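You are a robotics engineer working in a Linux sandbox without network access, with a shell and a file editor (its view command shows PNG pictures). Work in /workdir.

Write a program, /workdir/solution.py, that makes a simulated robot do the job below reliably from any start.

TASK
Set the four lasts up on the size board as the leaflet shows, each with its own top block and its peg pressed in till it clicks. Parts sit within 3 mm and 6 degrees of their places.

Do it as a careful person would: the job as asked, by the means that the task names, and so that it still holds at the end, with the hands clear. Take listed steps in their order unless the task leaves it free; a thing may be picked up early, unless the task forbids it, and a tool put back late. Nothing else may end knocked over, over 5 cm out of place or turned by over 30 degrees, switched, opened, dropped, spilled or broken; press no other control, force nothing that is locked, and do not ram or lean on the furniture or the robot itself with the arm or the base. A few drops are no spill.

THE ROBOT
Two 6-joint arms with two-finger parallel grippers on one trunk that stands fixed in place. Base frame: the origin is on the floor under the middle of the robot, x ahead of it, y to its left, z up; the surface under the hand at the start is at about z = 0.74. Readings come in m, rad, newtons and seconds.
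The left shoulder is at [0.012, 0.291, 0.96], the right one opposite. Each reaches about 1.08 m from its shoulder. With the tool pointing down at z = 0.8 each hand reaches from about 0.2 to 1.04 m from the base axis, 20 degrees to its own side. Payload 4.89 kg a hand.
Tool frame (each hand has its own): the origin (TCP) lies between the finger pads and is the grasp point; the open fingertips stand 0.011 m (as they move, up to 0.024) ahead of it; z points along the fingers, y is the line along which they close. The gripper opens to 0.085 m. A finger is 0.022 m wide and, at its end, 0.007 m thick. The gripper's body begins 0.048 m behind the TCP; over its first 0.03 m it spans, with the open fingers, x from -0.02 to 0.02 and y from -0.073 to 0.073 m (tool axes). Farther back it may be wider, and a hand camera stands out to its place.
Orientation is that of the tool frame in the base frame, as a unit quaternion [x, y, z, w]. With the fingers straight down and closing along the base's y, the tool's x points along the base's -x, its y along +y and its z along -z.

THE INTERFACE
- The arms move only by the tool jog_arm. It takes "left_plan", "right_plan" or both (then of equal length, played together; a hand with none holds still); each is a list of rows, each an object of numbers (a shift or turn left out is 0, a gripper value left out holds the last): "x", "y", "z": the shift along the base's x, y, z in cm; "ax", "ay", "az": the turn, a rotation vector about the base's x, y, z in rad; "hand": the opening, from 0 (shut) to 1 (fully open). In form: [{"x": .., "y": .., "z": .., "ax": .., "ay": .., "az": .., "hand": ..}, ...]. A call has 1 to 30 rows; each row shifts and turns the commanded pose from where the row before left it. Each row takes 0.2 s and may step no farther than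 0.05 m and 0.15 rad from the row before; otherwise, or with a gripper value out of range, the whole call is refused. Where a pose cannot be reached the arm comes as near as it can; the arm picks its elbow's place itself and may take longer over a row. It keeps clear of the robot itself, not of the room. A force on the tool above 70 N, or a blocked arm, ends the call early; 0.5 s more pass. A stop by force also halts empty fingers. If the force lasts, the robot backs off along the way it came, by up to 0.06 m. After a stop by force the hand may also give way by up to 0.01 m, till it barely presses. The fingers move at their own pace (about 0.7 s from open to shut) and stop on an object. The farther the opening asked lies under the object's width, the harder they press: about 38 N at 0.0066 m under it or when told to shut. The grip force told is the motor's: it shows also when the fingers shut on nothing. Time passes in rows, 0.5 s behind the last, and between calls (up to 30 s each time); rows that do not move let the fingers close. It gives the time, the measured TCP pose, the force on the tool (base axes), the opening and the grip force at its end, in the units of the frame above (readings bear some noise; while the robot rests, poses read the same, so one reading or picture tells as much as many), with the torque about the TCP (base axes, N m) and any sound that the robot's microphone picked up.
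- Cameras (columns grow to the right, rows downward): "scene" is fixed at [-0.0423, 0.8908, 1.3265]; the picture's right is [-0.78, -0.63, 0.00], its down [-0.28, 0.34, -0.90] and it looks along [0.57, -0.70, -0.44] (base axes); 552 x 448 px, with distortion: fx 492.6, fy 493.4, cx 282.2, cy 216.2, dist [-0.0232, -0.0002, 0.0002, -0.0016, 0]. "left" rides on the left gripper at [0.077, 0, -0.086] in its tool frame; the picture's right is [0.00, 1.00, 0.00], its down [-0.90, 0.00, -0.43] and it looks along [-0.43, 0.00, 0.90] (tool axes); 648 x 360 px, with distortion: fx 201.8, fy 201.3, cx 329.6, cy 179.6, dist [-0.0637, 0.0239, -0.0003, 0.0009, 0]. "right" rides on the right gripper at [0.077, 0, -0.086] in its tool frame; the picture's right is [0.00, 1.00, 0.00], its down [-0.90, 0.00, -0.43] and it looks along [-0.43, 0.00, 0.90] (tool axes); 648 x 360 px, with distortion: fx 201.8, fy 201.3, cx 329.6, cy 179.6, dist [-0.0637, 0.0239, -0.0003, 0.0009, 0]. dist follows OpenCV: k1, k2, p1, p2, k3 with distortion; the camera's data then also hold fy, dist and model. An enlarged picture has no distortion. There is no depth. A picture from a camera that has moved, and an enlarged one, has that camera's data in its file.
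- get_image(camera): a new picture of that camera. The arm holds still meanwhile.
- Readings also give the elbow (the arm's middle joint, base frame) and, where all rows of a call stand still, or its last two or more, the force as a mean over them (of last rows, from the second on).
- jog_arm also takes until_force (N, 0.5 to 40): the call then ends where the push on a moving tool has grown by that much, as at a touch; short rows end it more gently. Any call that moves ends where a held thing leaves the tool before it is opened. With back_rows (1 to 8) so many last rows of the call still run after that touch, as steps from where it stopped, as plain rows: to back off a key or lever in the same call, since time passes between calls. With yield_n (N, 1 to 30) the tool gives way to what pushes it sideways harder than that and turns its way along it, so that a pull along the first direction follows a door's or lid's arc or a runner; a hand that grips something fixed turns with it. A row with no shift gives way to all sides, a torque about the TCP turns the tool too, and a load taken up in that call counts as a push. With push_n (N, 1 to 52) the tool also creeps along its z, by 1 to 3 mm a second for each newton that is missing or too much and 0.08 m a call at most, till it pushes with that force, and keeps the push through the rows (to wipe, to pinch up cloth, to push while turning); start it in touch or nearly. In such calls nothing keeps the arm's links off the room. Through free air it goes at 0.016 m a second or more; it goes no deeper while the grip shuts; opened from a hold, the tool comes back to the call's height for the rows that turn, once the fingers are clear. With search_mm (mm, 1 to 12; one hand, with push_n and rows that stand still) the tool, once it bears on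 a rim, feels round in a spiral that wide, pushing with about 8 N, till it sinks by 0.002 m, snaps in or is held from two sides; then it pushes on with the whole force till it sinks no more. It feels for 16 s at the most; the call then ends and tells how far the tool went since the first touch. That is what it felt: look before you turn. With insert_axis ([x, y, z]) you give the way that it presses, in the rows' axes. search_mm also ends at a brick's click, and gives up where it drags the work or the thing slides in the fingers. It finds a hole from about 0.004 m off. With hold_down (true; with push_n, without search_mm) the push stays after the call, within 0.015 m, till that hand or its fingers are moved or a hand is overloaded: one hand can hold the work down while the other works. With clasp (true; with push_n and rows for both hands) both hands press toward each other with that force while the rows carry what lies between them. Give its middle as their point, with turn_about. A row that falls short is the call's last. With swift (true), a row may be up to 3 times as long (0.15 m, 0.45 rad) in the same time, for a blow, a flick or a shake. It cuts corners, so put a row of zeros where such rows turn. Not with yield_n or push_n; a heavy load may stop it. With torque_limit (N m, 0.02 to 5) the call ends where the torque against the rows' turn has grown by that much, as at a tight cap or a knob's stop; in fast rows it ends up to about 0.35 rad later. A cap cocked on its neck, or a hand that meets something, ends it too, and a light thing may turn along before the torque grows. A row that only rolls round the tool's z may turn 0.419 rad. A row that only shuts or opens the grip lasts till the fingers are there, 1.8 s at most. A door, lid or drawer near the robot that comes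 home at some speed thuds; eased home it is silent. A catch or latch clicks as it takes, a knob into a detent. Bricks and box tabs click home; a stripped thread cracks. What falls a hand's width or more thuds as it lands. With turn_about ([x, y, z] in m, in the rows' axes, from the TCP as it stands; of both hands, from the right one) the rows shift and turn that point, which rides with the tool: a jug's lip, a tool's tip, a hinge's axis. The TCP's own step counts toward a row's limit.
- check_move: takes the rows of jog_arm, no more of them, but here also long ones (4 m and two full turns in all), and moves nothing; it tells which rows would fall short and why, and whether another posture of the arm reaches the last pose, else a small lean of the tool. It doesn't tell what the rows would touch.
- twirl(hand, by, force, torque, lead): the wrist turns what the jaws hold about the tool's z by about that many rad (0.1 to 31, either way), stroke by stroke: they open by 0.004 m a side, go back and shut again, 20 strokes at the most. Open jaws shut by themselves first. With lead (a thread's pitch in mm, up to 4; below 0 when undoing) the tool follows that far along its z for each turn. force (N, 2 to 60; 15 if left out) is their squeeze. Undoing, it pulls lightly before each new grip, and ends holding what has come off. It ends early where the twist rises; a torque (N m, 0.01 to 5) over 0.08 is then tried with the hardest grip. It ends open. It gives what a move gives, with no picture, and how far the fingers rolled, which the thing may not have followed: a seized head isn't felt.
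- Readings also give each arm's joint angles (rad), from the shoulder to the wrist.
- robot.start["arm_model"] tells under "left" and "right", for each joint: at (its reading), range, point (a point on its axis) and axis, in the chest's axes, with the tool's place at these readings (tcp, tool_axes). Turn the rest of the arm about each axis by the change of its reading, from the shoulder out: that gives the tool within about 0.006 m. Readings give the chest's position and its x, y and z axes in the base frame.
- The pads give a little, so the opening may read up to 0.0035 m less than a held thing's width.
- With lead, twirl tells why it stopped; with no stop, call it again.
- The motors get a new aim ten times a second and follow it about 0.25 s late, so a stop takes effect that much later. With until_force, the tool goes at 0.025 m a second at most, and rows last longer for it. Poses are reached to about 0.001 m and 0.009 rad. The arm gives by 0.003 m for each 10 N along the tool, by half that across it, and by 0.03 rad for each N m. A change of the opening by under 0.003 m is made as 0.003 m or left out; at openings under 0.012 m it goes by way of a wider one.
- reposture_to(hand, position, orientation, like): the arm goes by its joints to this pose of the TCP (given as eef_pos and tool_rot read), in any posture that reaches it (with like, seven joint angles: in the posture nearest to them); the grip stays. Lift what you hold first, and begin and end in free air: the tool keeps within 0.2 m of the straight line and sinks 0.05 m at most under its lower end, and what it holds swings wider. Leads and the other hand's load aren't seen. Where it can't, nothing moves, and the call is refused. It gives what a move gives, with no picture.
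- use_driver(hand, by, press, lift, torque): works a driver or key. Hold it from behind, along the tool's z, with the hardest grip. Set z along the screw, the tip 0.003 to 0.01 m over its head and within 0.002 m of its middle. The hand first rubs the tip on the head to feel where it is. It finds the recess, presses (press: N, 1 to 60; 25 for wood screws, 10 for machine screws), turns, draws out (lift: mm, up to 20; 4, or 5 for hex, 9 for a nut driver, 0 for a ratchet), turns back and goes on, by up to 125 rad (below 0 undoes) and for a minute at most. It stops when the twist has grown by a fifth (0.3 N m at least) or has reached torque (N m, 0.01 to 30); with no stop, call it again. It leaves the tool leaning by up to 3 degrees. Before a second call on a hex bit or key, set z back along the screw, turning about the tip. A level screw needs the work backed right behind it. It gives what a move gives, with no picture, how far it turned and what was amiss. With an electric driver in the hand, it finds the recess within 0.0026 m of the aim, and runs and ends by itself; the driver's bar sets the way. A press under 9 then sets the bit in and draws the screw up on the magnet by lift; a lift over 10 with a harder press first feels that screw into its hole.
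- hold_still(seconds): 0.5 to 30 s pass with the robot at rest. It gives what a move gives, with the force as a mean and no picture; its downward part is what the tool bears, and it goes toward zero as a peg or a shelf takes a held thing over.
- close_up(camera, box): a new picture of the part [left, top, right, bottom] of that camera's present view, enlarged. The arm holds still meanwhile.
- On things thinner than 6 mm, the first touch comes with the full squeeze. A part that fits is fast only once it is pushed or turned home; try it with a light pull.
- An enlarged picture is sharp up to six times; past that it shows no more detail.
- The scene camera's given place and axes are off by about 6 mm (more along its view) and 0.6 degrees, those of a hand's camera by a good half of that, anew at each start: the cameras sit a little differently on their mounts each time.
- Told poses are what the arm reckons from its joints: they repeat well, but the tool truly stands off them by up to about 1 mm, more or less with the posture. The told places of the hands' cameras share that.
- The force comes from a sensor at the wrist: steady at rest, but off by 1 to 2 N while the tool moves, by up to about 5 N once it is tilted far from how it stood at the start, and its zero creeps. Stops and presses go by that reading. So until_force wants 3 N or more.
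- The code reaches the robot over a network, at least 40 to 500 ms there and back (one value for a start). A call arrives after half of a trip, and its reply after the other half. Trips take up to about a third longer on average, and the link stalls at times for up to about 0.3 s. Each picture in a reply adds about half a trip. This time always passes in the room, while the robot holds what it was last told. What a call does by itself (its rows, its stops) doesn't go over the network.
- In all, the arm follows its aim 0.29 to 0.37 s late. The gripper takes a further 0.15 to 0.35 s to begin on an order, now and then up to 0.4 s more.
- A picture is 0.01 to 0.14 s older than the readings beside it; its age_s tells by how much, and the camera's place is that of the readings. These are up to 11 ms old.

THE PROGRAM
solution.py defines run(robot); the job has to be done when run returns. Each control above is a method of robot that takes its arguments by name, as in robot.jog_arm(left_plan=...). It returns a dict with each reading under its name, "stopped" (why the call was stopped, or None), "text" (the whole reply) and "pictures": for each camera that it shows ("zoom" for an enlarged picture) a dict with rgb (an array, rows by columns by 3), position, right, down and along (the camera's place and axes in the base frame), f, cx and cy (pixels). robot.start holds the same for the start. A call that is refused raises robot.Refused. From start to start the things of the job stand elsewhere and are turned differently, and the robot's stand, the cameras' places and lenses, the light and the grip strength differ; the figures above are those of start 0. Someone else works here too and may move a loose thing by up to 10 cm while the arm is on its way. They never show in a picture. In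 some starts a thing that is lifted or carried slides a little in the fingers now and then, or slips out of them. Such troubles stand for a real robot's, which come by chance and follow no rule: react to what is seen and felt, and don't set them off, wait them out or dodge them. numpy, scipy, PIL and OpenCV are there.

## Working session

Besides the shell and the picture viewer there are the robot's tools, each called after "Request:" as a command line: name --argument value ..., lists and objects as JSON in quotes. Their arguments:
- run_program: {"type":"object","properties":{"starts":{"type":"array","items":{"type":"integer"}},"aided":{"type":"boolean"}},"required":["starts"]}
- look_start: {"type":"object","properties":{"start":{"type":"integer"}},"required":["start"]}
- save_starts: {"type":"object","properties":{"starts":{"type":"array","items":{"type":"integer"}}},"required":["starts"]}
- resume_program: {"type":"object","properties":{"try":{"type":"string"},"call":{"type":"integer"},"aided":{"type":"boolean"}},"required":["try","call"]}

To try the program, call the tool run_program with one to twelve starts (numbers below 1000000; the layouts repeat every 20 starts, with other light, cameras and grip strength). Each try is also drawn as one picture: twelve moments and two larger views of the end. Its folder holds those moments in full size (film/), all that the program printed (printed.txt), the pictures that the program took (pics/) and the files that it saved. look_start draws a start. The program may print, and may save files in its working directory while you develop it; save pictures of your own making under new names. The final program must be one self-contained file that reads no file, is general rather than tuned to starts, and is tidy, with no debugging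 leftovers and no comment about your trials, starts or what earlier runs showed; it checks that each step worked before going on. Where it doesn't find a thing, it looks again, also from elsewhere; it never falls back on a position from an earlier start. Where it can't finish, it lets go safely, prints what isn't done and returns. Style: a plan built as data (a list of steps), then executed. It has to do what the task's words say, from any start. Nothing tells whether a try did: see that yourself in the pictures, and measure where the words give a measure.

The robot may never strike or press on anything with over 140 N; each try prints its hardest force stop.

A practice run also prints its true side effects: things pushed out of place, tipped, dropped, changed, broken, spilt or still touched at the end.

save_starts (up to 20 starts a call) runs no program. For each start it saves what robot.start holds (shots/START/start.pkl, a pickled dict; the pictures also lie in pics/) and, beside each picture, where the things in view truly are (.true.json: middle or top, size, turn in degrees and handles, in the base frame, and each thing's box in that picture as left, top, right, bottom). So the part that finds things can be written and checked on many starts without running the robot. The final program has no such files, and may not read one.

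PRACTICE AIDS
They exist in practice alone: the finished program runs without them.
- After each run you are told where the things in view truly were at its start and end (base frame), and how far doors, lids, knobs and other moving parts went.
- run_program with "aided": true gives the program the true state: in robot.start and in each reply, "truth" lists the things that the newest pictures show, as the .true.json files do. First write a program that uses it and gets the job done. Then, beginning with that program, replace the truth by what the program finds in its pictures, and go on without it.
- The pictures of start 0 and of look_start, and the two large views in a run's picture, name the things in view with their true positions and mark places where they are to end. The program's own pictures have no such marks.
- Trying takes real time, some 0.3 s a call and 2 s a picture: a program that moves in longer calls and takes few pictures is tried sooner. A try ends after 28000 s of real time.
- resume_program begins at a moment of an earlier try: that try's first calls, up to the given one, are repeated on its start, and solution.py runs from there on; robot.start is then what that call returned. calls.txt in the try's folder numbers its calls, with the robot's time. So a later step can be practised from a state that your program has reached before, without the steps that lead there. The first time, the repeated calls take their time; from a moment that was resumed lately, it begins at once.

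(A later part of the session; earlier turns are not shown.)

```bash
cd /workdir && cat src/h_plan.py src/i_scene.py
```

```text
# ---------------------------------------------------------------- choosing grips and routes

Pick = namedtuple("Pick", "cost arm grip opening")
Move = namedtuple("Move", "cost pick release")    # release: the part's pose as the hand lets go
cost_of = operator.attrgetter("cost")
YAWS = np.radians(range(0, 360, 45))
HOVER, RELEASE_GAP = 0.07, 10 * MM
SPARES = ((18 * MM, 0), (12 * MM, 0.5), (7 * MM, 1.5))    # how much wider than a part to open, and the cost
CRUISE, CARRY = 0.125, 0.04    # heights over the table of an empty hand and of a load


class Relief:
    """The heights of the things and the wall as seen from above, widened by one margin after another."""
    LOW, HIGH, CELL = np.array([0.1, -0.9]), np.array([1.3, 0.9]), 1.5 * MM
    MARGINS = (1, 2, 5, 8)    # cells

    def __init__(self, board, things):
        heights = np.zeros(self.cells(self.HIGH)[::-1] + 1, np.float32)
        for thing in things:
            corners = thing.points[thing.shape.faces[thing.shape.normals @ thing.pose[2, :3] > 0]]
            corners = corners[np.argsort(corners[:, :, 2].max(axis=1))]
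            layer = np.zeros_like(heights)
            for cells, top in zip(self.cells(corners), corners[:, :, 2].max(axis=1)):
                cv2.fillConvexPoly(layer, cells, float(top))
            heights = np.maximum(heights, layer)
        cv2.fillConvexPoly(heights, self.cells(place(board.pose, rectangle(TABLE_HIGH[0], 2, -1, 1))), 2.0)
        self.layers, heights = [], heights - self.CELL
        for margin in self.MARGINS:
            heights = cv2.dilate(heights, disc_kernel(2 * margin + 1)) + margin * self.CELL
            self.layers.append(np.maximum(heights, TABLE))

    def cells(self, points):
        return np.int32(np.rint((np.clip(points[..., :2], self.LOW, self.HIGH) - self.LOW) / self.CELL))

    def under(self, points):
        """For each margin, the height at each point."""
        column, row = self.cells(points).T
        return np.array([layer[row, column] for layer in self.layers])

    def room(self, points):
        """How many of the margins the points keep, there and all the way up; 0 where they touch."""
        return np.all(points[:, 2] > self.under(points), axis=1).sum()


def strain(arm, pose):
    """The cost to the arm of coming down to a pose from above; infinite where that can't be done."""
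    above = shifted(pose, (HOVER + 0.03) * Z)
    if not (arm.reaches(pose) and arm.reaches(above)):
        return np.inf
    return (2 * math.acos(min(-pose[2, 2], 1)) ** 3 + 15 * max(arm.stretch(above) - 0.9, 0)
            + 2 * max(abs(arm.roll(pose)) - 2.5, 0) + 2 * max(-arm.outward * pose[1, 3], 0))


def crowding(arm, pose, opening, relief):
    """The cost of the hand's nearness to the things as it comes down to a pose; infinite where it touches."""
    return (np.inf, 3, 1, 0, 0)[relief.room(arm.body(pose, opening))]


def picks(arms, part, pose, relief):
    """The ways to take a part that lies at a pose, the best first."""
    found = []
    for arm, grip in itertools.product(arms, part.grips(pose)):
        cost = grip.cost + strain(arm, pose @ grip.onto) + part.failures[arm, round(grip.width, 2)] ** 2 / 2
        if cost < np.inf:
            found.append(min((Pick(cost + extra + crowding(arm, pose @ grip.onto, grip.width + spare, relief),
                                   arm, grip, grip.width + spare) for spare, extra in SPARES), key=cost_of))
    return sorted((pick for pick in found if pick.cost < np.inf), key=cost_of)


def best_move(choices, releases, relief):
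    """The best pair of a pick and a release (pose, extra cost); its cost is infinite if there is none.
    The fingers have to close about level at the release, so that neither is left under the part."""
    best, poses = Move(np.inf, None, None), np.array([pose for pose, _ in releases])
    for pick in choices:
        tools = poses @ pick.grip.held
        for k in np.flatnonzero((tools[:, 2, 2] < FLATTEST) & (np.abs(tools[:, 2, 1]) < 0.5)):
            cost = pick.cost + releases[k][1]
            if cost < best.cost and (cost := cost + strain(pick.arm, tools[k])) < best.cost:
                cost += max(crowding(pick.arm, tools[k], pick.grip.width + gap, relief) for gap in (0, RELEASE_GAP))
                best = min(best, Move(cost, pick, poses[k]), key=cost_of)
    return best


def free_spots(board, part, near, relief):
    """Places on the table with room for the part whichever way it points, the nearest first."""
    grid = place(board.pose, [(x, y, 0) for x in np.arange(-0.1, 0.3, 0.05) for y in np.arange(-0.5, 0.51, 0.05)])
    disc = np.vstack([circle(MM * Z, radius, 40) for radius in np.linspace(0, part.shape.radius + 0.03, 8)])
    spots = []
    for spot in sorted(grid, key=lambda spot: np.linalg.norm(spot - near)):
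        if relief.room(spot + disc) >= 3 and all(np.linalg.norm(spot - other) > 0.07 for other in spots):
            spots.append(spot)
    return spots


def stopover_move(arms, choices, part, near, board, relief):
    """The best move to a free place on the table: upright, so that one more move seats the part,
    or else lying so that one more move stands it up."""
    best, (upright, *fallen) = Move(np.inf, None, None), part.stopovers()

    def placings(spot, ways):
        return [[(frame(spot, turn(yaw * Z)) @ pose, cost) for pose, cost in way] for way in ways for yaw in YAWS]

    def bettered(best, options, goals, extra):
        for releases in options:
            first = best_move(choices, releases, relief)
            if first.cost + 2 * extra < best.cost:
                second = best_move(picks(arms, part, releases[0][0], relief), goals, relief)
                best = min(best, first._replace(cost=first.cost + extra + min(second.cost, 50)), key=cost_of)
        return best

    for count, spot in enumerate(free_spots(board, part, near, relief)[:8]):
        if count >= 2 and best.cost < 15 * count:
            break
        standing = placings(spot, [upright])
        best = bettered(best, standing, part.goals(), 0)
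        if best.cost > 22 and best_move(choices, sum(standing, []), relief).cost > 18:
            best = bettered(best, placings(spot, fallen), sum(standing, []), 5)
    return best


def lifted_path(arm, waypoints, opening, relief, layer, floor):
    """The path through the waypoints, lifted in one hump as far as a layer of the relief and a least height
    over the table demand, and its cost. A load costs by how far it could fall and whether onto something."""
    path = waypoints[:1] + [pose for leg in zip(waypoints, waypoints[1:]) for pose in arm.line(*leg, 0.03)]
    bulks = [arm.bulk(pose, opening) for pose in path]
    own = np.array([pose[2, 3] for pose in path])
    lifts = [(np.maximum(relief.under(bulk)[layer], TABLE + floor) - bulk[:, 2]).max() for bulk in bulks]
    needed = maximum_filter1d(own + np.maximum(lifts, 0), 3)
    heights = np.minimum(np.maximum.accumulate(needed), np.maximum.accumulate(needed[::-1])[::-1])
    path = [shifted(pose, lift * Z) for pose, lift in zip(path, heights - own)]
    if heights.max() > 1.4 or max(map(arm.stretch, path)) > STRETCH_LIMIT + 0.008:
        return np.inf, path
    cost = np.sum(heights - TABLE) + 50 * sum(map(arm.intrusion, path))
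    if arm.load:
        cost += 0.5 * np.sum(relief.under(np.array([pose[:3, 3] for pose in path]))[-1] > TABLE + 0.045)
    return cost, path


def best_route(arm, goal, opening, board, relief):
    """Poses that lead over the things from straight above the hand to straight above the goal:
    straight there, a little nearer to the shoulder, or round by the near side of the board."""
    def drawn_in(pose):
        return shifted(pose, 0.04 * unit((arm.base - pose[:3, 3]) * (1, 1, 0)))

    def within(pose, near, far):
        return shifted(pose, (np.clip(pose[0, 3], near, far) - pose[0, 3]) * X)

    ends, edge = (arm.pose, goal), board.pose[0, 3]
    detours = [[], [drawn_in(pose) for pose in ends], [within(pose, 0.45, edge + 0.12) for pose in ends]]
    if arm.load:
        detours += [[within(pose, 0, edge - gap) for pose in ends[first:]] for gap in (0.05, 0.11) for first in (0, 1)]
    for layer, floor in ((3, CRUISE), (3, CARRY), (2, CARRY), (0, 0))[bool(arm.load):]:
        cost, path = min((lifted_path(arm, [arm.pose, *detour, goal], opening, relief, layer, floor)
                          for detour in detours), key=operator.itemgetter(0))
        if cost < np.inf:
            return path
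    raise Setback(f"there is no free way for the {arm.side} hand")


# ---------------------------------------------------------------- the workplace: getting about and finding things

BOARD_VIEWS = ((-2.3, 0.33, 0.25), (-0.8, 0.24, 0), (0.8, 0.33, 0.25), (2.3, 0.24, 0))    # roll, distance, lean
SURVEY = ((0.39, 0.3), (0.17, 0.14), (-0.05, 0.14))    # x in the board's frame, lean
TOLERANCE = (3 * MM, np.radians(6))


def area(middle, depth, width):
    return np.r_[middle[:2], TABLE] + rectangle(-depth / 2, depth / 2, -width / 2, width / 2)


class Workplace:
    """The arms, the things, and what is known of where they are."""

    def __init__(self, robot):
        self.arms = [Arm(robot, side) for side in HANDS]
        self.board = Thing("board", board_shape(), "wood")
        self.leaflet = Thing("leaflet", leaflet_shape(), "paper")
        self.holders = [Thing("peg holder", holder_shape(), "wood") for _ in HANDS]
        self.lasts = [Last(colour, self.board) for colour in COLOURS]
        self.blocks = [Block(last.colour, last) for last in self.lasts]
        self.pegs = [Peg(block.colour, block) for block in self.blocks]
        self.parts = self.lasts + self.blocks + self.pegs
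        self.loose = self.lasts + self.holders + self.blocks + self.pegs
        self.stock_taken = False

    def known(self, *without):
        return [thing for thing in [self.board, self.leaflet] + self.loose if thing.pose is not None and thing not in without]

    def relief(self, *without):
        return Relief(self.board, self.known(*without))

    def nearer_arm(self, point):
        return self.arms[int(point[1] < 0)]

    # getting about

    def park(self, arm):
        goal = frame((0.33, 0.55 * arm.outward, 1.08), DOWN)
        if self.board.pose is None:
            arm.go(goal)
        elif np.linalg.norm(difference(arm.pose, goal)) > 0.03:
            self.follow_route(arm, goal)

    def make_way_for(self, arm):
        self.park(self.arms[arm is self.arms[0]])

    def follow_route(self, arm, goal, opening=None):
        """Up, over the things and down to the goal; the fingers take the opening on the way."""
        route = best_route(arm, goal, max(arm.opening, opening or 0), self.board, self.relief(arm.load))
        if opening is not None and abs(opening - arm.opening) > 2 * MM:
            arm.go(route[0])
            arm.open_to(opening)
        arm.go(route[0], *route, route[-1], goal)

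    def travel(self, arm, goal, opening=None):
        self.make_way_for(arm)
        self.follow_route(arm, goal, opening)

    def look_from_afar(self, arm, target, distance, bearing, lean, points):
        """A picture of the points from a viewpoint, or from as near to it as the arm and the things allow."""
        viewpoint, relief = arm.viewpoint(target, distance, bearing, lean), self.relief()
        for radius in np.arange(0, 0.4, 0.015):
            for pose in (shifted(viewpoint, offset) for offset in circle(0 * Z, radius)):
                if arm.reaches(pose) and relief.room(arm.body(pose, FULL_OPENING)) >= 3:
                    self.travel(arm, pose, FULL_OPENING)
                    return arm.picture(points)
        raise Setback(f"the {arm.side} hand has no place to look from")

    def look_round(self, point, size, rolls):
        """Pictures of a place from several sides."""
        arm = self.nearer_arm(point)
        aim, facing = np.r_[point[:2], TABLE], heading(arm.wrist(point, -Z)[1])
        return [self.look_from_afar(arm, aim, 0.25 + size / 4, facing + roll, 0.2, area(aim, size, size)) for roll in rolls]

    def survey(self, arm, skew=0.0):
        """Pictures of the arm's side of the table."""
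        aims = [(place(self.board.pose, (x, 0.38 * arm.outward, 0)), lean) for x, lean in SURVEY]
        return [self.look_from_afar(arm, aim, 0.43, skew * arm.outward, lean, area(aim, 0.34, 0.6)) for aim, lean in aims]

    # finding things

    def find_board(self, arm):
        """Finds the board, and from views of it how the arm's camera sits on its mount."""
        self.make_way_for(arm)
        for offset in (0 * X, -0.1 * X, 0.06 * X, 0.2 * Y, -0.2 * Y):
            aim = np.array([0.62, 0, TABLE]) + offset
            arm.go(arm.viewpoint(aim, 0.46, 0, 0.14))
            view = arm.picture(area(aim, 0.7, 1.2))
            arm.balance = view.balance = colour_balance(view)
            found = self.board.search([view], (), [frame(TABLE * Z)], lambda pose: True)
            if found.score > 0.25:
                self.board.pose = found.pose
                facing = heading(arm.wrist(self.board.centre, -Z)[1])
                views = [self.look_from_afar(arm, self.board.centre, distance, facing + roll, lean, self.board.points)
                         for roll, distance, lean in BOARD_VIEWS]
                found, mount = calibrate(self.board.shape, found.pose, views)
                if found.score > 0.8:
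                    self.board.pose, self.board.fitted, arm.mount = found.pose, True, mount
                    return
        raise Setback("the board is not to be seen")

    def find_leaflet(self, arm):
        for offset in (0, 0.15, -0.15):
            aim = place(self.board.pose, (0.42, offset, 0.1))
            if self.find(self.leaflet, [self.look_from_afar(arm, aim, 0.5, 0, 0.9, area(aim, 0.6, 1.2))]):
                return
        raise Setback("the leaflet is not to be seen")

    def find(self, thing, views, fallen=False, decoys=()):
        """Searches the views for a thing, and tells whether it was there. One that has fallen may lie any way."""
        def allowed(pose):
            middle = place(pose, thing.shape.centre)
            local = place(inverse(self.board.pose), middle)[:2]
            return (np.all((TABLE_LOW < local) & (local < TABLE_HIGH))
                    and all(math.dist(spot, middle) > thing.shape.radius / 2 for spot in taken))

        others = self.known(thing)
        taken = [twin.centre for twin in others if twin.name == thing.name] + list(decoys)
        ways = [(thing.rests, (0,), ON_TABLE), (thing.falls, (0,), ON_TABLE),
                (thing.rests[:1] + thing.falls, (0, 0.013, 0.035), ANY_WAY)]
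        found = Fit()
        for rests, levels, twists in ways if fallen else ways[:1]:
            if found.worth < 0.78:
                rests = [shifted(rest, (TABLE + level) * Z) for level in levels for rest in rests]
                other = thing.search(views, others, rests, allowed, twists, fallen)
                if other.worth > found.worth + 0.06 and (twists is ON_TABLE or other.seen > 1.1):
                    found = other
        if found.score > FAIR:
            thing.pose = found.pose
        return found.score > FAIR

    def review(self, views):
        """Checks that the loose things which the views show are where they are believed to be."""
        for thing in self.loose:
            if thing.pose is not None and not thing.fitted:
                found = thing.refit(thing.pose, views, self.known(thing), reach=4 * MM)
                if found.seen > 0.8 and found.score < 0.4:
                    self.find(thing, views)

    def seated(self, part, views):
        """Tells whether the views show a part in its place, and notes its pose if they do."""
        base, others = part.base, self.known(part, part.base)
        if not base.fitted:
            return False
        cover = Thing(part.name, part.shape, part.paint)
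        cover.pose = base.pose @ part.seat
        sighted = base.refit(base.pose, views, others + [cover], NEARLY_THERE, 3.5 * MM, base.seated_shape)
        best, leeway = FAIR, np.maximum(part.LEEWAY, TOLERANCE) if part.fitted else part.LEEWAY
        for pose in part.places():
            seat = (sighted.pose if sighted.score > FAIR else base.pose) @ pose
            found = part.refit(seat, views, others + [base], part.PLAY, 3.5 * MM, part.seated_shape)
            centre = place(seat, part.shape.centre)
            shift, twist = place(found.pose, part.shape.centre) - centre, difference(seat, found.pose)[3:]
            if found.score > best and np.all(np.less([np.linalg.norm(shift), np.linalg.norm(twist[:2])], leeway)):
                best, part.pose, part.fitted = found.score, shifted(turned(seat, twist[2] * Z, centre), shift * (1, 1, 0)), True
        return best > FAIR

    def locate(self, part):
        """Finds a part whose place isn't known: about where it was last seen, then all over the table.
        What the wide views suggest is checked from close by."""
        def searches():
            if part.last_seen is not None:
                yield self.look_round(part.last_seen, 0.4, (-0.9, 0.9))
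                yield self.look_round(part.last_seen, 0.6, (2.2, 0, -2.2))
            for skew in (0, -0.9):
                yield self.survey(self.arms[0], skew) + self.survey(self.arms[1], skew)
                yield self.look_round(self.board.centre, 0.6, (1.6 + skew, -1.6 + skew))

        decoys = []
        for views in searches():
            if self.seated(part, views):
                return
            while len(decoys) < 8 and self.find(part, views, True, decoys):
                close = self.look_round(part.centre, 2 * part.shape.radius + 0.12, (-0.9, 0.9))
                if self.seated(part, close) or self.find(part, close, True, decoys):
                    return self.review(views)
                decoys.append(part.centre)
                part.lose(part.last_seen)
        raise Setback(f"the {part.name} is not to be found")

    def take_stock(self):
        """Calibrates the cameras and finds everything."""
        views = []
        for arm in self.arms:
            self.find_board(arm)
            if self.leaflet.pose is None:
                self.find_leaflet(arm)
            views += self.survey(arm)
        for thing in self.loose:
            self.find(thing, views)
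        self.stock_taken = True
        for part in self.parts:
            if part.pose is None:
                self.locate(part)
```

```bash
cd /workdir && cat src/j_job.py; cat dev/dbg.py dev/d1.py dev/drop.py dev/story.py dev/state.py dev/show.py
```

```text
# ---------------------------------------------------------------- the work

FIRM, HARDEST = 18, 54    # newtons


class Job(Workplace):
    """What the hands do. Each method checks its own result and raises Setback where it is amiss."""

    inspected = False

    def pick_up(self, part, pick):
        arm, grip = pick.arm, pick.grip
        self.travel(arm, shifted(part.pose @ grip.onto, HOVER * Z), pick.opening)
        self.confirm(part, arm)
        grasp = part.pose @ grip.onto
        if strain(arm, grasp) + crowding(arm, grasp, pick.opening, self.relief(part)) == np.inf:
            raise Setback(f"the {part.name} has to be taken another way")
        arm.go(shifted(grasp, HOVER * Z))
        if arm.feel(-HOVER * Z):
            if arm.pose[2, 3] > grasp[2, 3] + 3 * MM:
                part.lose(part.centre)
                raise Setback(f"the fingers met something above the {part.name}")
            arm.rise(1.2 * MM)
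            grasp[2, 3] = arm.pose[2, 3]
        arm.load, arm.hold = part, inverse(grasp) @ part.pose @ grip.onto @ inverse(grip.held)
        arm.open_to(0)
        if arm.opening < EMPTY or abs(arm.opening - grip.width) > 8 * MM:
            arm.open_to(pick.opening)
            arm.load = None
            part.lose(part.centre)
            raise Setback(f"the fingers missed the {part.name}")
        arm.rise(CARRY)
        self.measure_hold(arm)

    def confirm(self, part, arm):
        """A close look at a part that is about to be touched."""
        view = arm.picture(part.surroundings(0.02))
        found = part.refit(part.pose, [view], self.known(part))
        if found.score < FAIR:
            part.lose(part.centre)
            raise Setback(f"the {part.name} is not where it was")
        part.pose = found.pose

    def measure_hold(self, arm, doubt=0.8, target=np.zeros((0, 3))):
        """Measures how the part sits in the fingers; below the score doubt, it may have swung or slid.
        Gives the view, which also takes in the target's points, and whether it showed the part."""
        part = arm.load
        part.pose = arm.pose @ arm.hold
        view = arm.picture(np.vstack([part.surroundings(0.015), target]))
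        axes, expected, others = arm.pose[:3, :3], arm.pose @ arm.hold, self.known(part)
        pads = place(arm.pose, (fingertip(arm.opening) - 7 * MM) * Z)

        def refit(pose, slide, swing_, reach):
            twists = freedom((slide, MM, slide), (0.02, swing_, 0.04), axes, place(pose, part.shape.centre) - pads)
            return part.refit(pose, [view], others, twists, reach)

        def merit(found):
            return found.score - 0.25 * part.gap(found.pose, expected) / part.shape.radius

        found = refit(expected, 0.7 * MM, 0.015, 2.2 * MM)
        if found.score < doubt:
            slid = max((refit(shifted(turned(expected, angle * axes[:, 1], pads), axes @ (x, 0, z)), 4 * MM, 0.15, 6 * MM)
                        for x, z, angle in itertools.product((0, -7 * MM, 7 * MM), (0, 8 * MM), (0, -0.2, 0.2))), key=merit)
            if merit(slid) > merit(found) + 0.1:
                found = slid
        if found.score > FAIR:
            part.pose, arm.hold = found.pose, inverse(arm.pose) @ found.pose
        return view, found.score > FAIR

    def take_aim(self, arm, doubt):
        """Measures, in one picture, the part in the hand and the thing it goes into; gives that one's pose."""
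        part, base = arm.load, arm.load.base
        view, shown = self.measure_hold(arm, doubt, place(base.pose @ part.seat, circle(0 * Z, 0.025)))
        if not shown:
            raise Setback(f"the {part.name} is not to be seen in the fingers")
        found = base.refit(base.pose, [view], self.known(base), NEARLY_THERE, 4 * MM, part.target)
        if found.score < 0.4:
            if base in self.parts:
                base.lose(base.centre)
            raise Setback(f"the {base.name} is not to be seen in its place")
        return found.pose

    def put_in(self, arm, release):
        """Lowers the part in the hand into its place by sight, lets go of it and looks whether it sits."""
        part, base = arm.load, arm.load.base.pose
        release, relief = part.seat @ inverse(part.home) @ release, self.relief(part)

        def station(offset):
            return base @ frame(offset) @ release @ inverse(arm.hold)

        self.travel(arm, station(part.STATIONS[0]))
        for aim in part.AIMS:
            for offset, doubt in zip(part.STATIONS[1:], (0.8, FAIR)):
                base = self.take_aim(arm, doubt)
                if not arm.reaches(station(offset)) or relief.room(arm.body(station(2 * MM * Z), arm.opening)) == 0:
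                    raise Setback(f"the {part.name} has shifted too far in the fingers")
                arm.go(station(offset + aim), shift=0.015)
            bottom = arm.pose[2, 3] - part.STATIONS[-1][2]
            arm.feel(-(part.STATIONS[-1][2] + 5 * MM) * Z, shift=3 * MM)
            if arm.pose[2, 3] < bottom + part.SHORT:
                if part.DRAW_BACK:
                    arm.rise(0.8 * MM)
                    arm.feel(-part.DRAW_BACK * base[:3, 0], shift=0.8 * MM)
                self.let_go(arm)
                if self.seated(part, [arm.picture(part.surroundings(0.03))]):
                    return
                return part.lose(part.centre)
            arm.rise(bottom + part.STATIONS[0][2] - arm.pose[2, 3])
        raise Setback(f"the {part.name} does not go in")

    def put_down(self, arm, release):
        """Sets the part in the hand on the table; where it settles has to be seen."""
        part = arm.load
        self.travel(arm, shifted(release @ inverse(arm.hold), 0.04 * Z))
        arm.feel(-0.055 * Z)
        self.let_go(arm)
        part.lose(part.centre)

    def let_go(self, arm):
        arm.load.pose = arm.pose @ arm.hold
        arm.open_to(arm.opening + RELEASE_GAP)
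        arm.load = None
        arm.rise(0.06)

    def bring(self, part):
        """Carries a part to its place, or to the table where it has to be gripped anew."""
        if part.pose is None:
            self.locate(part)
        if part.fitted:
            return
        relief = self.relief(part)
        choices = picks(self.arms, part, part.pose, relief)
        move = direct = best_move(choices, part.goals(), relief)
        if direct.cost > 5:
            move = min(direct, stopover_move(self.arms, choices, part, part.centre, self.board, relief), key=cost_of)
        if not move.pick:
            part.lose(part.centre)
            raise Setback(f"there is no way to take the {part.name}")
        self.inspected = False
        try:
            self.pick_up(part, move.pick)
            (self.put_in if move is direct else self.put_down)(move.pick.arm, move.release)
        except Setback:
            part.failures[move.pick.arm, round(move.pick.grip.width, 2)] += 1
            raise

    def press(self, peg):
        """Presses on a peg's head with the shut fingertips, harder and harder till it clicks."""
        head = place(peg.base.pose @ peg.seat, HEAD_LENGTH * Z)
        arm = min(self.arms, key=lambda arm: np.linalg.norm(arm.pose[:3, 3] - head))
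        relief, standing = self.relief(peg), peg.length - peg.ENTRY + peg.SHORT
        home = min((arm.rolled(head + fingertip(0) * Z, -Z, roll) for roll in np.arange(-2.5, 2.6, 0.5)),
                   key=lambda pose: strain(arm, pose) + crowding(arm, pose, 0, relief)
                   + 0.1 * abs(arm.roll(pose) - arm.roll(arm.pose)))
        self.travel(arm, shifted(home, (standing + 0.01) * Z), 0)
        clicks = arm.clicks
        if not arm.feel(-(standing + 0.015) * Z, 4):
            peg.lose(head)
            raise Setback(f"the {peg.name} is not in its hole")
        for _ in range(20):
            force = FIRM if arm.clicks > clicks else HARDEST
            if arm.force[2] > force - 4 or arm.pose[2, 3] < home[2, 3] - 5 * MM:
                break
            arm.bear_down(force)
        peg.clicked = arm.pose[2, 3] < home[2, 3] + (4 if arm.clicks > clicks else 1.5) * MM
        arm.rise(0.06)
        if not peg.clicked:
            raise Setback(f"the {peg.name} does not click")
        peg.pose = peg.base.pose @ peg.seat

    def look_over(self, last):
        """Looks whether a last and what is on it still sit in their places, and from other sides where in doubt."""
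        stack = [part for part in self.parts if part.colour == last.colour and part.fitted]
        views = self.look_round(last.centre, 0.25, (0,))
        for level, part in enumerate(stack):
            if not self.seated(part, views) and not self.seated(part, self.look_round(part.centre, 0.25, (-2, 2))):
                print(f"The {part.name} is out of its place.")
                for upper in stack[level:]:
                    upper.lose(upper.centre)
                break

    def inspect(self):
        for last in self.lasts:
            self.look_over(last)
        self.inspected = True

    def recover(self, part, where):
        """Finds a part that has slipped out of the fingers, and looks over what it may have hit."""
        part.lose(where)
        self.locate(part)
        for last in self.lasts:
            if last.fitted and min(math.dist(last.centre[:2], point[:2]) for point in (where, part.centre)) < 0.15:
                self.look_over(last)

    def free_hands(self):
        """After a setback: notes what has left the fingers, and sets down what is still in them."""
        for arm in self.arms:
            if arm.load:
                part = arm.load
                arm.open_to(0)
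                if arm.opening < EMPTY:
                    arm.load = None
                    self.recover(part, arm.pose[:3, 3])
                    continue
                pick = Pick(0, arm, Grip(inverse(arm.hold), None, arm.opening, 0), 0)
                move = stopover_move(self.arms, [pick], part, arm.pose[:3, 3], self.board, self.relief(part))
                if not move.pick:
                    raise Setback(f"there is no room to set the {part.name} down")
                self.put_down(arm, move.release)

    def withdraw(self):
        """Lowers whatever the hands still hold till it rests, lets go, and takes them out of the way."""
        for arm in self.arms:
            try:
                if arm.load:
                    arm.feel(-0.25 * Z)
                    self.let_go(arm)
                self.park(arm)
            except Setback as setback:
                print("Setback:", setback)


# ---------------------------------------------------------------- the plan

Step = namedtuple("Step", "title act done")
TRIES = 10    # for each step


def plan(job):
    def fitting(part):
        return Step(f"set the {part.name} in its place", lambda: job.bring(part), lambda: part.fitted)

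    def pressing(peg):
        return Step(f"press the {peg.name} in till it clicks", lambda: job.press(peg), lambda: peg.clicked)

    return [Step("find the board and the parts", job.take_stock, lambda: job.stock_taken),
            *(fitting(part) for part in job.lasts + job.blocks),
            *(step for peg in job.pegs for step in (fitting(peg), pressing(peg))),
            Step("look the board over", job.inspect, lambda: job.inspected)]


def run(robot):
    job = Job(robot)
    steps, tries = plan(job), Counter()
    while (step := next((step for step in steps if not step.done()), None)) and tries[step.title] < TRIES:
        tries[step.title] += 1
        try:
            job.free_hands()
            step.act()
        except (Setback, robot.Refused) as setback:
            print("Setback:", setback)
    job.withdraw()
    for step in steps:
        if not step.done():
            print("Not done:", step.title)
import pickle,time,sys
np.set_printoptions(suppress=True,precision=2,linewidth=200)
REC=[]; QUIET=[0]; LOG=open('dbg.txt','w'); _print=print; LAST={}
def print(*a):
    _print(*a,file=LOG); LOG.flush()
    if str(a[0]).startswith('Not done'): _print(*a)
class Proxy:
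    def __init__(s,r): s._r=r
    def __getattr__(s,k):
        v=getattr(s._r,k)
        if k in('close_up','jog_arm','hold_still'):
            def f(*a,**kw):
                r=v(*a,**kw); LAST['n']=LAST.get('n',0)+1; LAST['t']=r.get('t',LAST.get('t'))
                if k=='close_up': LAST['truth']=r.get('truth')
                if 'push_n' in kw: print('  push',kw['push_n'],[round(r[h+'_eef_pos'][2]*1000,1) for h in HANDS if h+'_plan' in kw])
                return r
            return f
        return v
def d6(a,b):
    d=difference(a,b); return np.r_[d[:3]*1000,np.degrees(d[3:])].round(1)
def s6(a,b): return ' '.join('%g'%(x+0) for x in d6(a,b))
_pic=Arm.picture
_vi=View.__init__
def vi(self,picture,*a): _vi(self,picture,*a); self.raw=picture['rgb']; self.n=None
View.__init__=vi
def picture(self,points):
    before=self.pose
    v=_pic(self,points); v.n=len(REC); REC.append(dict(side=self.side,pic=dict(rgb=cv2.imencode('.png',np.uint8(v.raw))[1],position=v.told[:3,3],right=v.told[:3,0],down=v.told[:3,1],along=v.told[:3,2],f=v.f,cx=v.middle[0],cy=v.middle[1]),tool=v.tool,opening=self.opening,mount=self.mount,balance=self.balance,hold=self.hold,load=self.load and self.load.name,poses=[t.pose for t in [JOB.board,JOB.leaflet]+JOB.loose],fitted=[t.fitted for t in [JOB.board,JOB.leaflet]+JOB.loose],truth=LAST.get('truth'),fits=[],track=d6(before,self.pose),call=LAST['n'])); return v
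Arm.picture=picture
_re=Thing.refit
def refit(self,pose,views,others,twists=ON_TABLE,reach=None,shape=None):
    f=_re(self,pose,views,others,twists,reach,shape); who=sys._getframe(1).f_code.co_name
    if who in('confirm','take_aim'):
        REC[views[0].n]['fits'].append((who,self.name,pose,f.pose)); print('  #%d %s %s %.2f %.2f'%(views[0].n,who,self.name.split()[-1],f.score,f.seen),s6(pose,f.pose))
    if who in('refit','seated','<genexpr>'): QUIET.append((f,pose,self))
    return f
Thing.refit=refit
_mh=Job.measure_hold
def mh(self,arm,*a):
    h=arm.hold; del QUIET[:]
    view,shown=_mh(self,arm,*a)
    c=frame(place(inverse(h),(0,0,0.013))); REC[view.n]['fits'].append(('hold',arm.load.name,arm.pose@h,arm.pose@arm.hold))
    print('  #%d hold %.2f/%.2f'%(view.n,QUIET[0][0].score,max(q[0].score for q in QUIET)),s6(h@c,arm.hold@c),'open %.1f'%(arm.opening*1000),'' if shown else 'UNSEEN')
    return view,shown
Job.measure_hold=mh
_se=Workplace.seated
def se(self,part,views):
    del QUIET[:]; r=_se(self,part,views)
    own=[q for q in QUIET if q[2] is part]
    if own:
        f,seat,_=max(own,key=lambda q:q[0].score); c=frame(part.shape.centre)
        if f.seen>0:
            print('  #%d seated %s %s base %.2f own %.2f'%(views[0].n,part.name,r or 'NO',QUIET[0][0].score,f.score),s6(seat@c,f.pose@c))
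            for v in views: REC[v.n]['fits'].append(('seated',part.name,seat,f.pose))
    return r
Workplace.seated=se
_feel=Arm.feel
def feel(self,off,*a,**k):
    p=self.pose; t=_feel(self,off,*a,**k); who=sys._getframe(1).f_code.co_name if off[2]<-0.002 else 'back'
    if who!='pick_up' or t: print('  feel',who,t,'left %.1f'%((off-self.pose[:3,3]+p[:3,3])@unit(off)*1000-2*(who=='put_in')),self.force)
    return t
Arm.feel=feel
_bd=Arm.bear_down
def bd(self,f):
    _bd(self,f); print('  push %.1f %.0f'%(self.pose[2,3]*1000,self.force[2]))
Arm.bear_down=bd
_note=Arm.note
def note(self,reply):
    _note(self,reply)
    for line in reply['text'].splitlines():
        if 'heard' in line: print('  SOUND',line[:100],repr(reply.get('heard')))
    if reply['stopped'] and 'as much as was asked' not in reply['stopped']: print('  STOP',reply['stopped'][:90],self.pose[:3,3],'t',reply['t'])
Arm.note=note
_pu=Job.pick_up
def pu(self,part,pick):
    g=pick.grip; print('==',part.name,pick.arm.side,'cost %.1f tilt %d cam %s w %.0f'%(pick.cost,np.degrees(angle_between((part.pose@g.onto)[:3,2],-Z)),'t' if g.held[0,0]>0 else 'h',g.width*1000),part.centre.round(3),'t',LAST['t'],'call',LAST['n'])
    return _pu(self,part,pick)
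Job.pick_up=pu
_find=Workplace.find
def find(self,thing,views,fallen=False,decoys=()):
    r=_find(self,thing,views,fallen,decoys)
    if fallen or not r or sys._getframe(1).f_code.co_name=='review':
        print('  find',thing.name,r,[v.n for v in views],(thing.centre.round(3).tolist(),'up',thing.pose[2,:3]) if r else '')
        if r:
            for v in views: REC[v.n]['fits'].append(('find',thing.name,thing.pose,thing.pose))
    return r
Workplace.find=find
_wi=Workplace.__init__
def wi(self,robot):
    global JOB; JOB=self; _wi(self,robot)
Workplace.__init__=wi
_run=run
def run(robot):
    try: _run(Proxy(robot))
    finally: pickle.dump(REC,open('log.pkl','wb'))
DROP={'Last':0.3,'Block':0.5,'Peg':0.5}; WHERE=(0.85,1.0); HIGH=(0.0,0.02); TILT=(0.0,0.3)

# forced drops, for practice only
import zlib
DROPPED=set(); _pi=Job.put_in
def put_in(self,arm,release):
    global RNG
    if not DROPPED: RNG=np.random.default_rng(zlib.crc32(np.uint8(arm.wide.rgb).tobytes()))
    part=arm.load
    if part.name not in DROPPED and RNG.random()<DROP[type(part).__name__]:
        DROPPED.add(part.name)
        goal=part.base.pose@frame(part.STATIONS[0])@part.seat@inverse(part.home)@release@inverse(arm.hold)
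        self.make_way_for(arm); rel=self.relief(part); route=best_route(arm,goal,arm.opening,self.board,rel)
        for _ in range(50):
            p=route[int(RNG.uniform(*WHERE)*len(route))]; a=RNG.random()*6.3; 
            p=turned(shifted(p,RNG.uniform(*HIGH)*Z),RNG.uniform(*TILT)*np.array([np.cos(a),np.sin(a),0]),p[:3,3])
            if arm.reaches(p) and rel.room(arm.bulk(p,arm.opening+0.02))>=2 and arm.bulk(p,0.05)[:,2].min()>TABLE+0.01: break
        else: return _pi(self,arm,release)
        self.travel(arm,p); print('  DROP',part.name,p[:3,3].round(2)); arm.open_to(arm.opening+0.02)
        raise Setback('forced')
    DROPPED.add(part.name)
    return _pi(self,arm,release)
Job.put_in=put_in
import sys,glob,re
for d in sorted(sum((glob.glob(f'/workdir/runs/{a}*') for a in sys.argv[1:]),[])):
    print('#####',d.split('/')[-1]); parts=[]; 
    for l in open(d+'/dbg.txt'):
        l=l.rstrip().replace('top block','block'); w=l.split(); s=None
        if l.startswith('=='):
            if not parts or parts[-1][0]!=w[1:3]: parts.append([w[1:3],[],False])
            s='[%s c%s t%s %s w%s @%s]'%(w[3][0],w[5],w[7],w[9],w[11],w[-1])
        elif not parts: parts.append([['start'],[l[:80]],True]); continue
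        elif w[0]=='DROP': s='DROP'
        elif w[0]=='STOP': s='SLIP' if 'left the tool' in l else 'STOP(%s)'%l[30:90]
        elif w[0]=='find':
            m=re.match(r'\s*find (.*) (True|False) \[(\d+).*?\]( \(\[(.*?)\], .up., array\(\[(.*?)\]\)\))?',l)
            s='%s#%s'%('' if m[1].split()==parts[-1][0] else m[1],m[3])+('(%s up %s)'%(' '.join('%.2f'%float(x) if i<2 else x.strip() for i,x in enumerate(m[5].split(','))),' '.join('%g'%(round(float(x),1)+0) for x in m[6].split(','))) if m[4] else ':no')
        elif w[0]=='Setback:' and 'forced' not in l and 'left the tool' not in l: s='!'+l[9:75]
        elif w[0]=='feel' and w[1]=='put_down': s='down%.0f'%float(w[4])+('' if w[2]=='True' else 'F')
        elif w[0]=='feel' and w[1]=='put_in' and float(w[4])>(15 if parts[-1][0][-1]=='peg' else 5.2): s='miss%.0f'%float(w[4])
        elif w[0]=='feel' and w[1]=='pick_up': s='touch%.0f'%float(w[4])
        elif 'UNSEEN' in l: s='unseen'+w[0]
        elif len(w)>2 and w[1]=='hold' and (max(abs(float(x)) for x in w[3:6])>3 or max(abs(float(x)) for x in w[6:9])>5): s='slid%s(%s)'%(w[0],' '.join(w[3:9]))
        elif len(w)>2 and w[1]=='seated' and 'NO' in w and float(w[w.index('own')+1])>0.45: s='unseated%s(%s)'%(w[0],' '.join(w[2:4]+w[w.index('own')+1:]))
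        if s:
            parts[-1][1].append(s); parts[-1][2]|=not l.startswith('==')
    for n,ev,odd in parts:
        if odd: print(' '.join(n)+':',*ev)
import sys
sys.path.insert(0,'/workdir/dev')
from show import *
def job_at(run,k,start):
    L=load(run); r=L[k]; R=FakeRobot(start); job=Job(R)
    for t,p,f in zip([job.board,job.leaflet]+job.loose,r['poses'],r['fitted']): t.pose,t.fitted=p,f
    for arm in job.arms:
        if arm.side==r['side']: arm.pose=r['tool']; arm.opening=r['opening']; arm.mount=r['mount']
        else: arm.pose=frame((0.33, 0.55 * arm.outward, 1.08), DOWN)
    return job,L
import sys
sys.path.insert(0,'/workdir/dev')
from lib import *
class RT:
    pass
SH={}
def shape_of(name):
    if name not in SH:
        c=name.split()[0]
        SH[name]=board_shape() if name=='board' else leaflet_shape() if name=='leaflet' else holder_shape() if 'holder' in name else last_shape(c) if 'last' in name else block_shape(c) if 'block' in name else peg_shape(c)
    return SH[name]
NAMES=['board','leaflet']+[c+' last' for c in COLOURS]+['peg holder']*2+[c+' top block' for c in COLOURS]+[c+' peg' for c in COLOURS]
def load(run):
    return pickle.load(open(glob.glob(f'/workdir/runs/{run}*/log.pkl')[0],'rb'))
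def view_of(r):
    p=dict(r['pic']); p['rgb']=cv2.imdecode(p['rgb'],1); v=View(p,r['mount'],r['balance']); v.tool=r['tool']; v.fingers=finger_boxes(r['opening']); return v
def things_of(r,without=()):
    out=[]
    for n,p in zip(NAMES,r['poses']):
        if p is not None and n not in without:
            t=Thing(n,shape_of(n),None); t.pose=p; out.append(t)
    return out
if __name__=='__main__':
    L=load(sys.argv[1]); ims=[]; plain='plain' in sys.argv
    for a in sys.argv[2:]:
        if not a.isdigit(): continue
        r=L[int(a)]; v=view_of(r)
        im=draw(v,[] if plain else [(shape_of(n),q) for _,n,p,q in r['fits']])
        cv2.putText(im,a,(5,20),0,0.7,(255,255,255),2); ims.append(im)
    mont(ims,'/workdir/pics/a.png',2 if len(ims)<=6 else 3,1.0 if len(ims)<=6 else 0.75)
```

```bash
cd /workdir && python3 dev/story.py 023 | cut -c1-420; ls runs | tail -30
```

```text
##### 023_start61
yellow last: [l c1.3 t0 t w50 @91] DROP unseated#34(yellow last 0.85 1.5 -4.1 1.8 -3.6 0.1 -9.6) #34(0.57 -0.02 0.771 up 0 -0.1 1) unseated#36(yellow last 0.80 1.5 -4.2 1.8 -3.2 0 -9.6) #36(0.57 -0.02 0.771 up 0 -0.1 1) [r c1.0 t5 t w50 @117]
blue block: [l c0.0 t0 t w35 @179] DROP #56(0.59 -0.10 0.803 up 0.4 0 0.9) #58(0.59 -0.10 0.803 up 0.4 0 0.9) [r c0.6 t23 h w35 @210] miss15 slid#67(-1.5 -0.1 -0.8 0.1 9.3 -0.3)
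yellow block: [r c0.6 t0 t w33 @234] DROP #72(0.44 -0.01 0.755 up 0 0 1) #74(0.44 -0.01 0.755 up 0 0 1) [l c3.6 t9 t w33 @265]
blue peg: [r c0.0 t0 t w16 @335] DROP #95(0.52 -0.15 0.76 up -0.7 0.8 0.1) #97(0.52 -0.16 0.764 up -1 0.1 -0.1) [r c11.6 t16 h w15 @365] !the blue peg has to be taken another way !there is no way to take the blue peg #103(0.52 -0.16 0.762 up -1 -0.3 0) #105(0.52 -0.15 0.76 up -1 0 0.2) [l c11.8 t9 h w15 @379] down14 #109(0.36 -0.06 0.748 up -0.9 -0.4 0) #111(0.36 -0.06 0.748 up -1 0.1 0.1) [l c0.8 t39 h w16 @404]
yellow peg: [r c0.7 t39 h w16 @438] DROP #120(0.28 -0.04 0.748 up -1 0.1 0.1) #122(0.28 -0.04 0.748 up -1 0.1 0.1) [l c0.8 t39 h w16 @472]
red peg: [l c0.0 t0 h w16 @503] down14 #134(0.71 0.24 0.748 up -0.9 0.3 0.2) #136(0.71 0.24 0.747 up -1 0.1 0.1) [l c0.7 t40 h w16 @526] DROP #140(0.34 0.07 0.748 up -1 -0.1 0.1) #142(0.34 0.07 0.748 up -1 -0.1 0.1) [r c0.8 t39 h w16 @555]
##### 023_start62
white last: [l c0.7 t0 h w58 @48] DROP #25(0.43 -0.06 0.771 up 0.1 0 1) #27(0.43 -0.06 0.77 up 0.1 -0.1 1) [r c0.7 t7 h w58 @72]
white block: [r c0.0 t0 t w38 @158] DROP #51(0.65 -0.29 0.759 up -0.6 0 -0.8) #53(0.65 -0.29 0.759 up -0.6 0 -0.8) [r c6.6 t58 t w46 @184] down13 #59(0.46 -0.31 0.757 up 0 0 1) #61(0.46 -0.31 0.757 up 0 0 1) [l c0.6 t0 t w38 @207] !the white block is not where it was #64(0.43 -0.40 0.757 up 0 0 1) #66(0.43 -0.40 0.757 up 0 0 1) [r c1.0 t0 h w38 @223] slid#70(-2.6 0 4.1 0.1 4.7 0.2) miss16 slid#73(-1 0.4 7.5 1.3 12.5 
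blue block: [l c0.0 t0 t w35 @249] miss18 slid#79(0.8 0 -0.6 -0.2 -6.2 -0.1) miss17 slid#81(0.4 0.1 -1.3 0 -7 -0.4)
yellow block: [r c2.1 t0 h w33 @282] DROP #86:no #88(0.58 0.17 0.791 up -0.7 -0.1 -0.7) #91(0.60 0.09 0.803 up 1 0 -0.2) [l c6.0 t45 t w39 @320] !the yellow block is not where it was #97(0.56 0.17 0.799 up -0.6 0 -0.8) #99(0.56 0.16 0.789 up -0.4 0 -0.9) [l c5.7 t30 t w39 @334] !the yellow block is not where it was #102(0.61 0.09 0.792 up 0.1 -1 0) #104:no #102:no #106(0.86 0.36 0.777 up 0.9 -0.2 0.2) #109:no #106(0.
##### 023_start65
red last: [r c0.0 t0 t w46 @100] DROP unseated#34(red last 0.87 -8.1 -2.5 3.5 0.4 0.3 -7.6) #34(0.56 0.17 0.772 up 0 0 1) unseated#36(red last 0.88 -8 -2.5 3.2 0.2 0.2 -7.5) #36(0.56 0.17 0.771 up 0 0 1) [r c2.3 t0 t w22 @126] !the fingers missed the red last #40(0.53 0.16 0.771 up 0 0 1) #42(0.53 0.16 0.771 up 0 0 1) [l c2.7 t0 h w22 @146]
blue block: [l c0.0 t0 t w35 @185] miss16 slid#58(1.4 0 -1 -0.3 -9.8 0)
yellow block: [r c0.0 t0 t w33 @212] DROP #63(0.58 0.04 0.781 up 0.2 1 0.1) #65(0.58 0.04 0.782 up 0.2 1 0.2) [l c19.5 t0 h w65 @248] down15 #73(0.37 0.03 0.755 up 0 0 1) #75(0.37 0.03 0.755 up 0 0 1) [l c0.5 t0 h w33 @271] miss14
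blue peg: [r c0.0 t0 h w16 @346] DROP #96(0.39 0.03 0.748 up -1 0.1 0.1)
##### 023_start73
white last: [l c0.3 t0 t w58 @36] SLIP down56 #18(0.51 0.51 0.762 up 0 0 1) #20(0.51 0.51 0.762 up 0 0 1) [l c0.5 t0 t w58 @62] DROP #24(0.66 -0.01 0.776 up 0 0 1) #26(0.66 -0.01 0.776 up 0 0 1) [r c0.7 t0 h w58 @85]
blue last: [r c0.3 t0 t w54 @105] SLIP #34(0.67 -0.15 0.76 up 0 0 1) #36(0.67 -0.15 0.76 up 0 0 1) [r c1.0 t0 t w54 @127]
blue block: [l c3.4 t0 h w57 @210] down15 #61(0.62 -0.21 0.756 up 0 0 1) #63(0.62 -0.21 0.756 up 0 0 1) [r c0.0 t0 t w35 @237] DROP #67(0.53 0.06 0.758 up -0.6 0 -0.8) #69(0.53 0.06 0.758 up -0.6 0 -0.8) [l c7.3 t58 h w43 @264] down15 #74(0.47 0.04 0.756 up 0 0 1) unseated#76(blue block 0.53 4.6 -2.3 0 0 0 0.1) #76(0.47 0.04 0.756 up 0 0 1) [l c0.5 t0 h w35 @287]
yellow block: [r c1.9 t15 t w33 @305] SLIP #85(0.51 0.16 0.755 up 0 0 1) #87(0.51 0.16 0.755 up 0 0 1) [r c1.4 t0 t w33 @331]
red block: [l c0.0 t0 t w30 @352] down15 #96(0.81 0.39 0.753 up 0 0 1) #98(0.81 0.39 0.753 up 0 0 1) [l c1.7 t0 h w30 @377] SLIP #102(0.65 0.38 0.755 up -0.6 0 -0.8) #104(0.65 0.38 0.755 up -0.6 0 -0.8) [l c6.0 t58 h w36 @402] down15 #110(0.66 0.39 0.753 up 0 0 1) #112(0.66 0.39 0.753 up 0 0 1) [l c2.2 t0 h w30 @425]
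blue peg: [r c0.0 t0 t w16 @475] SLIP #126(0.67 -0.15 0.748 up -0.9 0.5 0.1) #128(0.67 -0.15 0.748 up -1 0.1 0.1) [r c1.6 t19 h w16 @500] slid#132(-2.4 0.2 5.2 0 -9.4 0.4) #136(0.63 0.02 0.767 up -0.9 0.1 -0.3) #138(0.63 0.02 0.763 up -1 0.1 -0.1) !there is no way to take the blue peg #140(0.63 0.02 0.76 up -1 0.3 0.1) #142(0.63 0.02 0.764 up -1 0.2 -0.1) [l c11.5 t15 t w15 @539] down14 #146(0.46 0.04 0.749 up -0.9 0
red peg: [l c3.3 t29 h w16 @625] DROP #162(0.44 0.35 0.748 up -1 -0.1 0.1) #164(0.44 0.35 0.748 up -1 -0.1 0.1) [l c1.2 t39 h w16 @654]
##### 023_start74
red last: [r c0.7 t0 h w46 @101] DROP unseated#34(red last 0.85 -0.7 0.4 0.3 0.5 2 -2.1) #34(0.56 0.12 0.768 up 0 0 1) unseated#36(red last 0.83 -0.9 0.5 1.1 0.4 2.2 -2) #36(0.56 0.12 0.769 up 0 0 1) [r c2.2 t2 t w22 @127]
white block: [r c2.2 t14 h w61 @149] down15 #46(0.71 -0.31 0.757 up 0 0 1) #48(0.71 -0.31 0.757 up 0 0 1) [r c0.5 t0 h w38 @172] DROP #52(0.60 -0.12 0.81 up 0 -1 -0.1) #54:no #52:no
blue block: [l c0.0 t0 t w35 @209] DROP #65(0.43 -0.05 0.759 up 0.1 -1 -0.2) #67(0.43 -0.05 0.758 up 0.1 -1 -0.2) [r c5.8 t56 h w57 @237] SLIP !the fingers missed the blue block #71(0.44 -0.06 0.759 up 0.1 -1 -0.3) #73(0.44 -0.07 0.759 up 0.1 -1 -0.3) [l c6.5 t60 h w57 @256] !the fingers missed the blue block #76(0.44 -0.06 0.758 up 0.1 -1 -0.3) #78(0.44 -0.06 0.759 up 0.1 -1 -0.3) [r c6.9 t60 h w57 @276] !the blue b
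red block: [l c1.7 t0 h w30 @384] DROP #109(0.57 0.10 0.795 up -0.1 1 -0.2) #111(0.57 0.10 0.797 up -0.2 0.9 -0.3) [l c16.2 t0 h w42 @412] down22 #117(0.56 0.28 0.756 up 0.1 1 -0.2) #119(0.56 0.28 0.756 up 0.1 1 -0.2) [l c5.8 t45 h w48 @435] down15 #123(0.57 0.29 0.753 up 0 0 1) #125(0.57 0.29 0.753 up 0 0 1) [l c2.2 t0 h w30 @458]
white peg: [l c0.0 t0 t w16 @476] DROP #134(0.33 -0.14 0.755 up 0.2 -0.4 -0.9) #136(0.32 -0.14 0.748 up -1 0.1 0.1) [r c0.7 t39 h w16 @510] miss21 miss29 miss30 miss21 miss21 miss21 !the white peg does not go in down14 #156(0.56 -0.30 0.748 up -1 0.1 0.1) #158(0.57 -0.31 0.757 up -0.3 0.2 -0.9) [r c0.2 t25 t w6 @571] !the fingers missed the white peg unseated#161(white peg 0.48 0.8 1 1.3 0.3 -0.3 0) #161(0.56 -0.30 0
##### 023_start78
white last: [l c0.0 t0 t w58 @46] !the white last is not where it was #23(0.42 0.44 0.762 up 0 0 1) #25(0.42 0.44 0.762 up 0 0 1) [l c0.5 t0 t w58 @61] DROP #29(0.56 -0.08 0.775 up 0 0 1) #31(0.55 -0.08 0.775 up 0 0 1) [r c0.0 t0 t w58 @84]
blue last: [r c0.4 t14 t w54 @104] slid#40(5.5 0.1 1.5 0.8 2.5 0)
yellow last: [l c0.0 t0 t w50 @125] DROP unseated#45(yellow last 0.89 -1.4 3.6 2.6 0.3 0.1 16.1) #45(0.57 0.09 0.772 up 0 0 1) unseated#47(yellow last 0.88 -1.4 3.7 2.8 0.3 0 16.2) #47(0.57 0.09 0.773 up 0 0 1) [r c0.9 t0 h w50 @154]
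red last: [r c0.7 t0 h w46 @174] DROP #57(0.45 0.16 0.769 up 0.2 0 1) #59(0.45 0.16 0.769 up 0.2 0 1) [l c0.7 t10 h w46 @198]
white block: [r c0.5 t0 h w38 @218] miss18 miss19 slid#74(-3.3 -0.6 -1.5 -2.7 26.4 1.6)
blue block: [l c0.0 t0 t w35 @249] DROP #78(0.39 -0.11 0.758 up -0.6 0 -0.8) #80(0.39 -0.11 0.758 up -0.6 0 -0.8) [r c6.3 t58 h w43 @278] down15 #84(0.37 -0.11 0.756 up 0 0 1) #86(0.37 -0.11 0.756 up 0 0 1) [r c0.0 t0 t w35 @301] slid#90(1.8 0.2 3.8 -0.3 -0.4 -1.3)
yellow block: [r c0.0 t0 t w33 @320] DROP #95(0.41 0.03 0.757 up 0 0.9 -0.3) #97(0.41 0.03 0.758 up 0 0.9 -0.3) [l c7.6 t52 h w53 @354] down15 #104(0.36 0.03 0.755 up 0 0 1) #106(0.36 0.03 0.755 up 0 0 1) [l c0.5 t0 h w33 @377]
red block: [l c2.0 t0 h w48 @395] down15 #115(0.72 0.34 0.753 up 0 0 1) #117(0.72 0.34 0.753 up 0 0 1) [l c1.1 t0 h w30 @418]
blue peg: [r c0.0 t0 t w16 @467] DROP #131(0.66 0.05 0.785 up 0 0 -1) #133(0.66 0.05 0.773 up 0 0 -1) [l c0.3 t29 t w6 @502] slid#139(5.3 0.2 3.3 0.5 -11.1 -0.6) down5 #140(0.66 0.33 0.748 up -1 0.1 0.1) #142(0.66 0.33 0.748 up -1 0.1 0.1) [l c0.7 t39 h w16 @525]
yellow peg: [r c0.7 t40 h w16 @556] DROP #151(0.36 0.13 0.748 up -1 0.1 0.1) #153(0.36 0.13 0.748 up -1 0.1 0.1) [l c0.1 t20 t w16 @590]
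017_start50
017_start55
018_start41
018_start42
018_start45
018_start48
018_start49
018_start50
018_start52
018_start53
018_start54
018_start58
019_start60
019_start63
019_start64
019_start67
020_start63
021_start63
021_start66
021_start68
021_start69
021_start70
021_start72
022_start68
023_start61
023_start62
023_start65
023_start73
023_start74
023_start78
```

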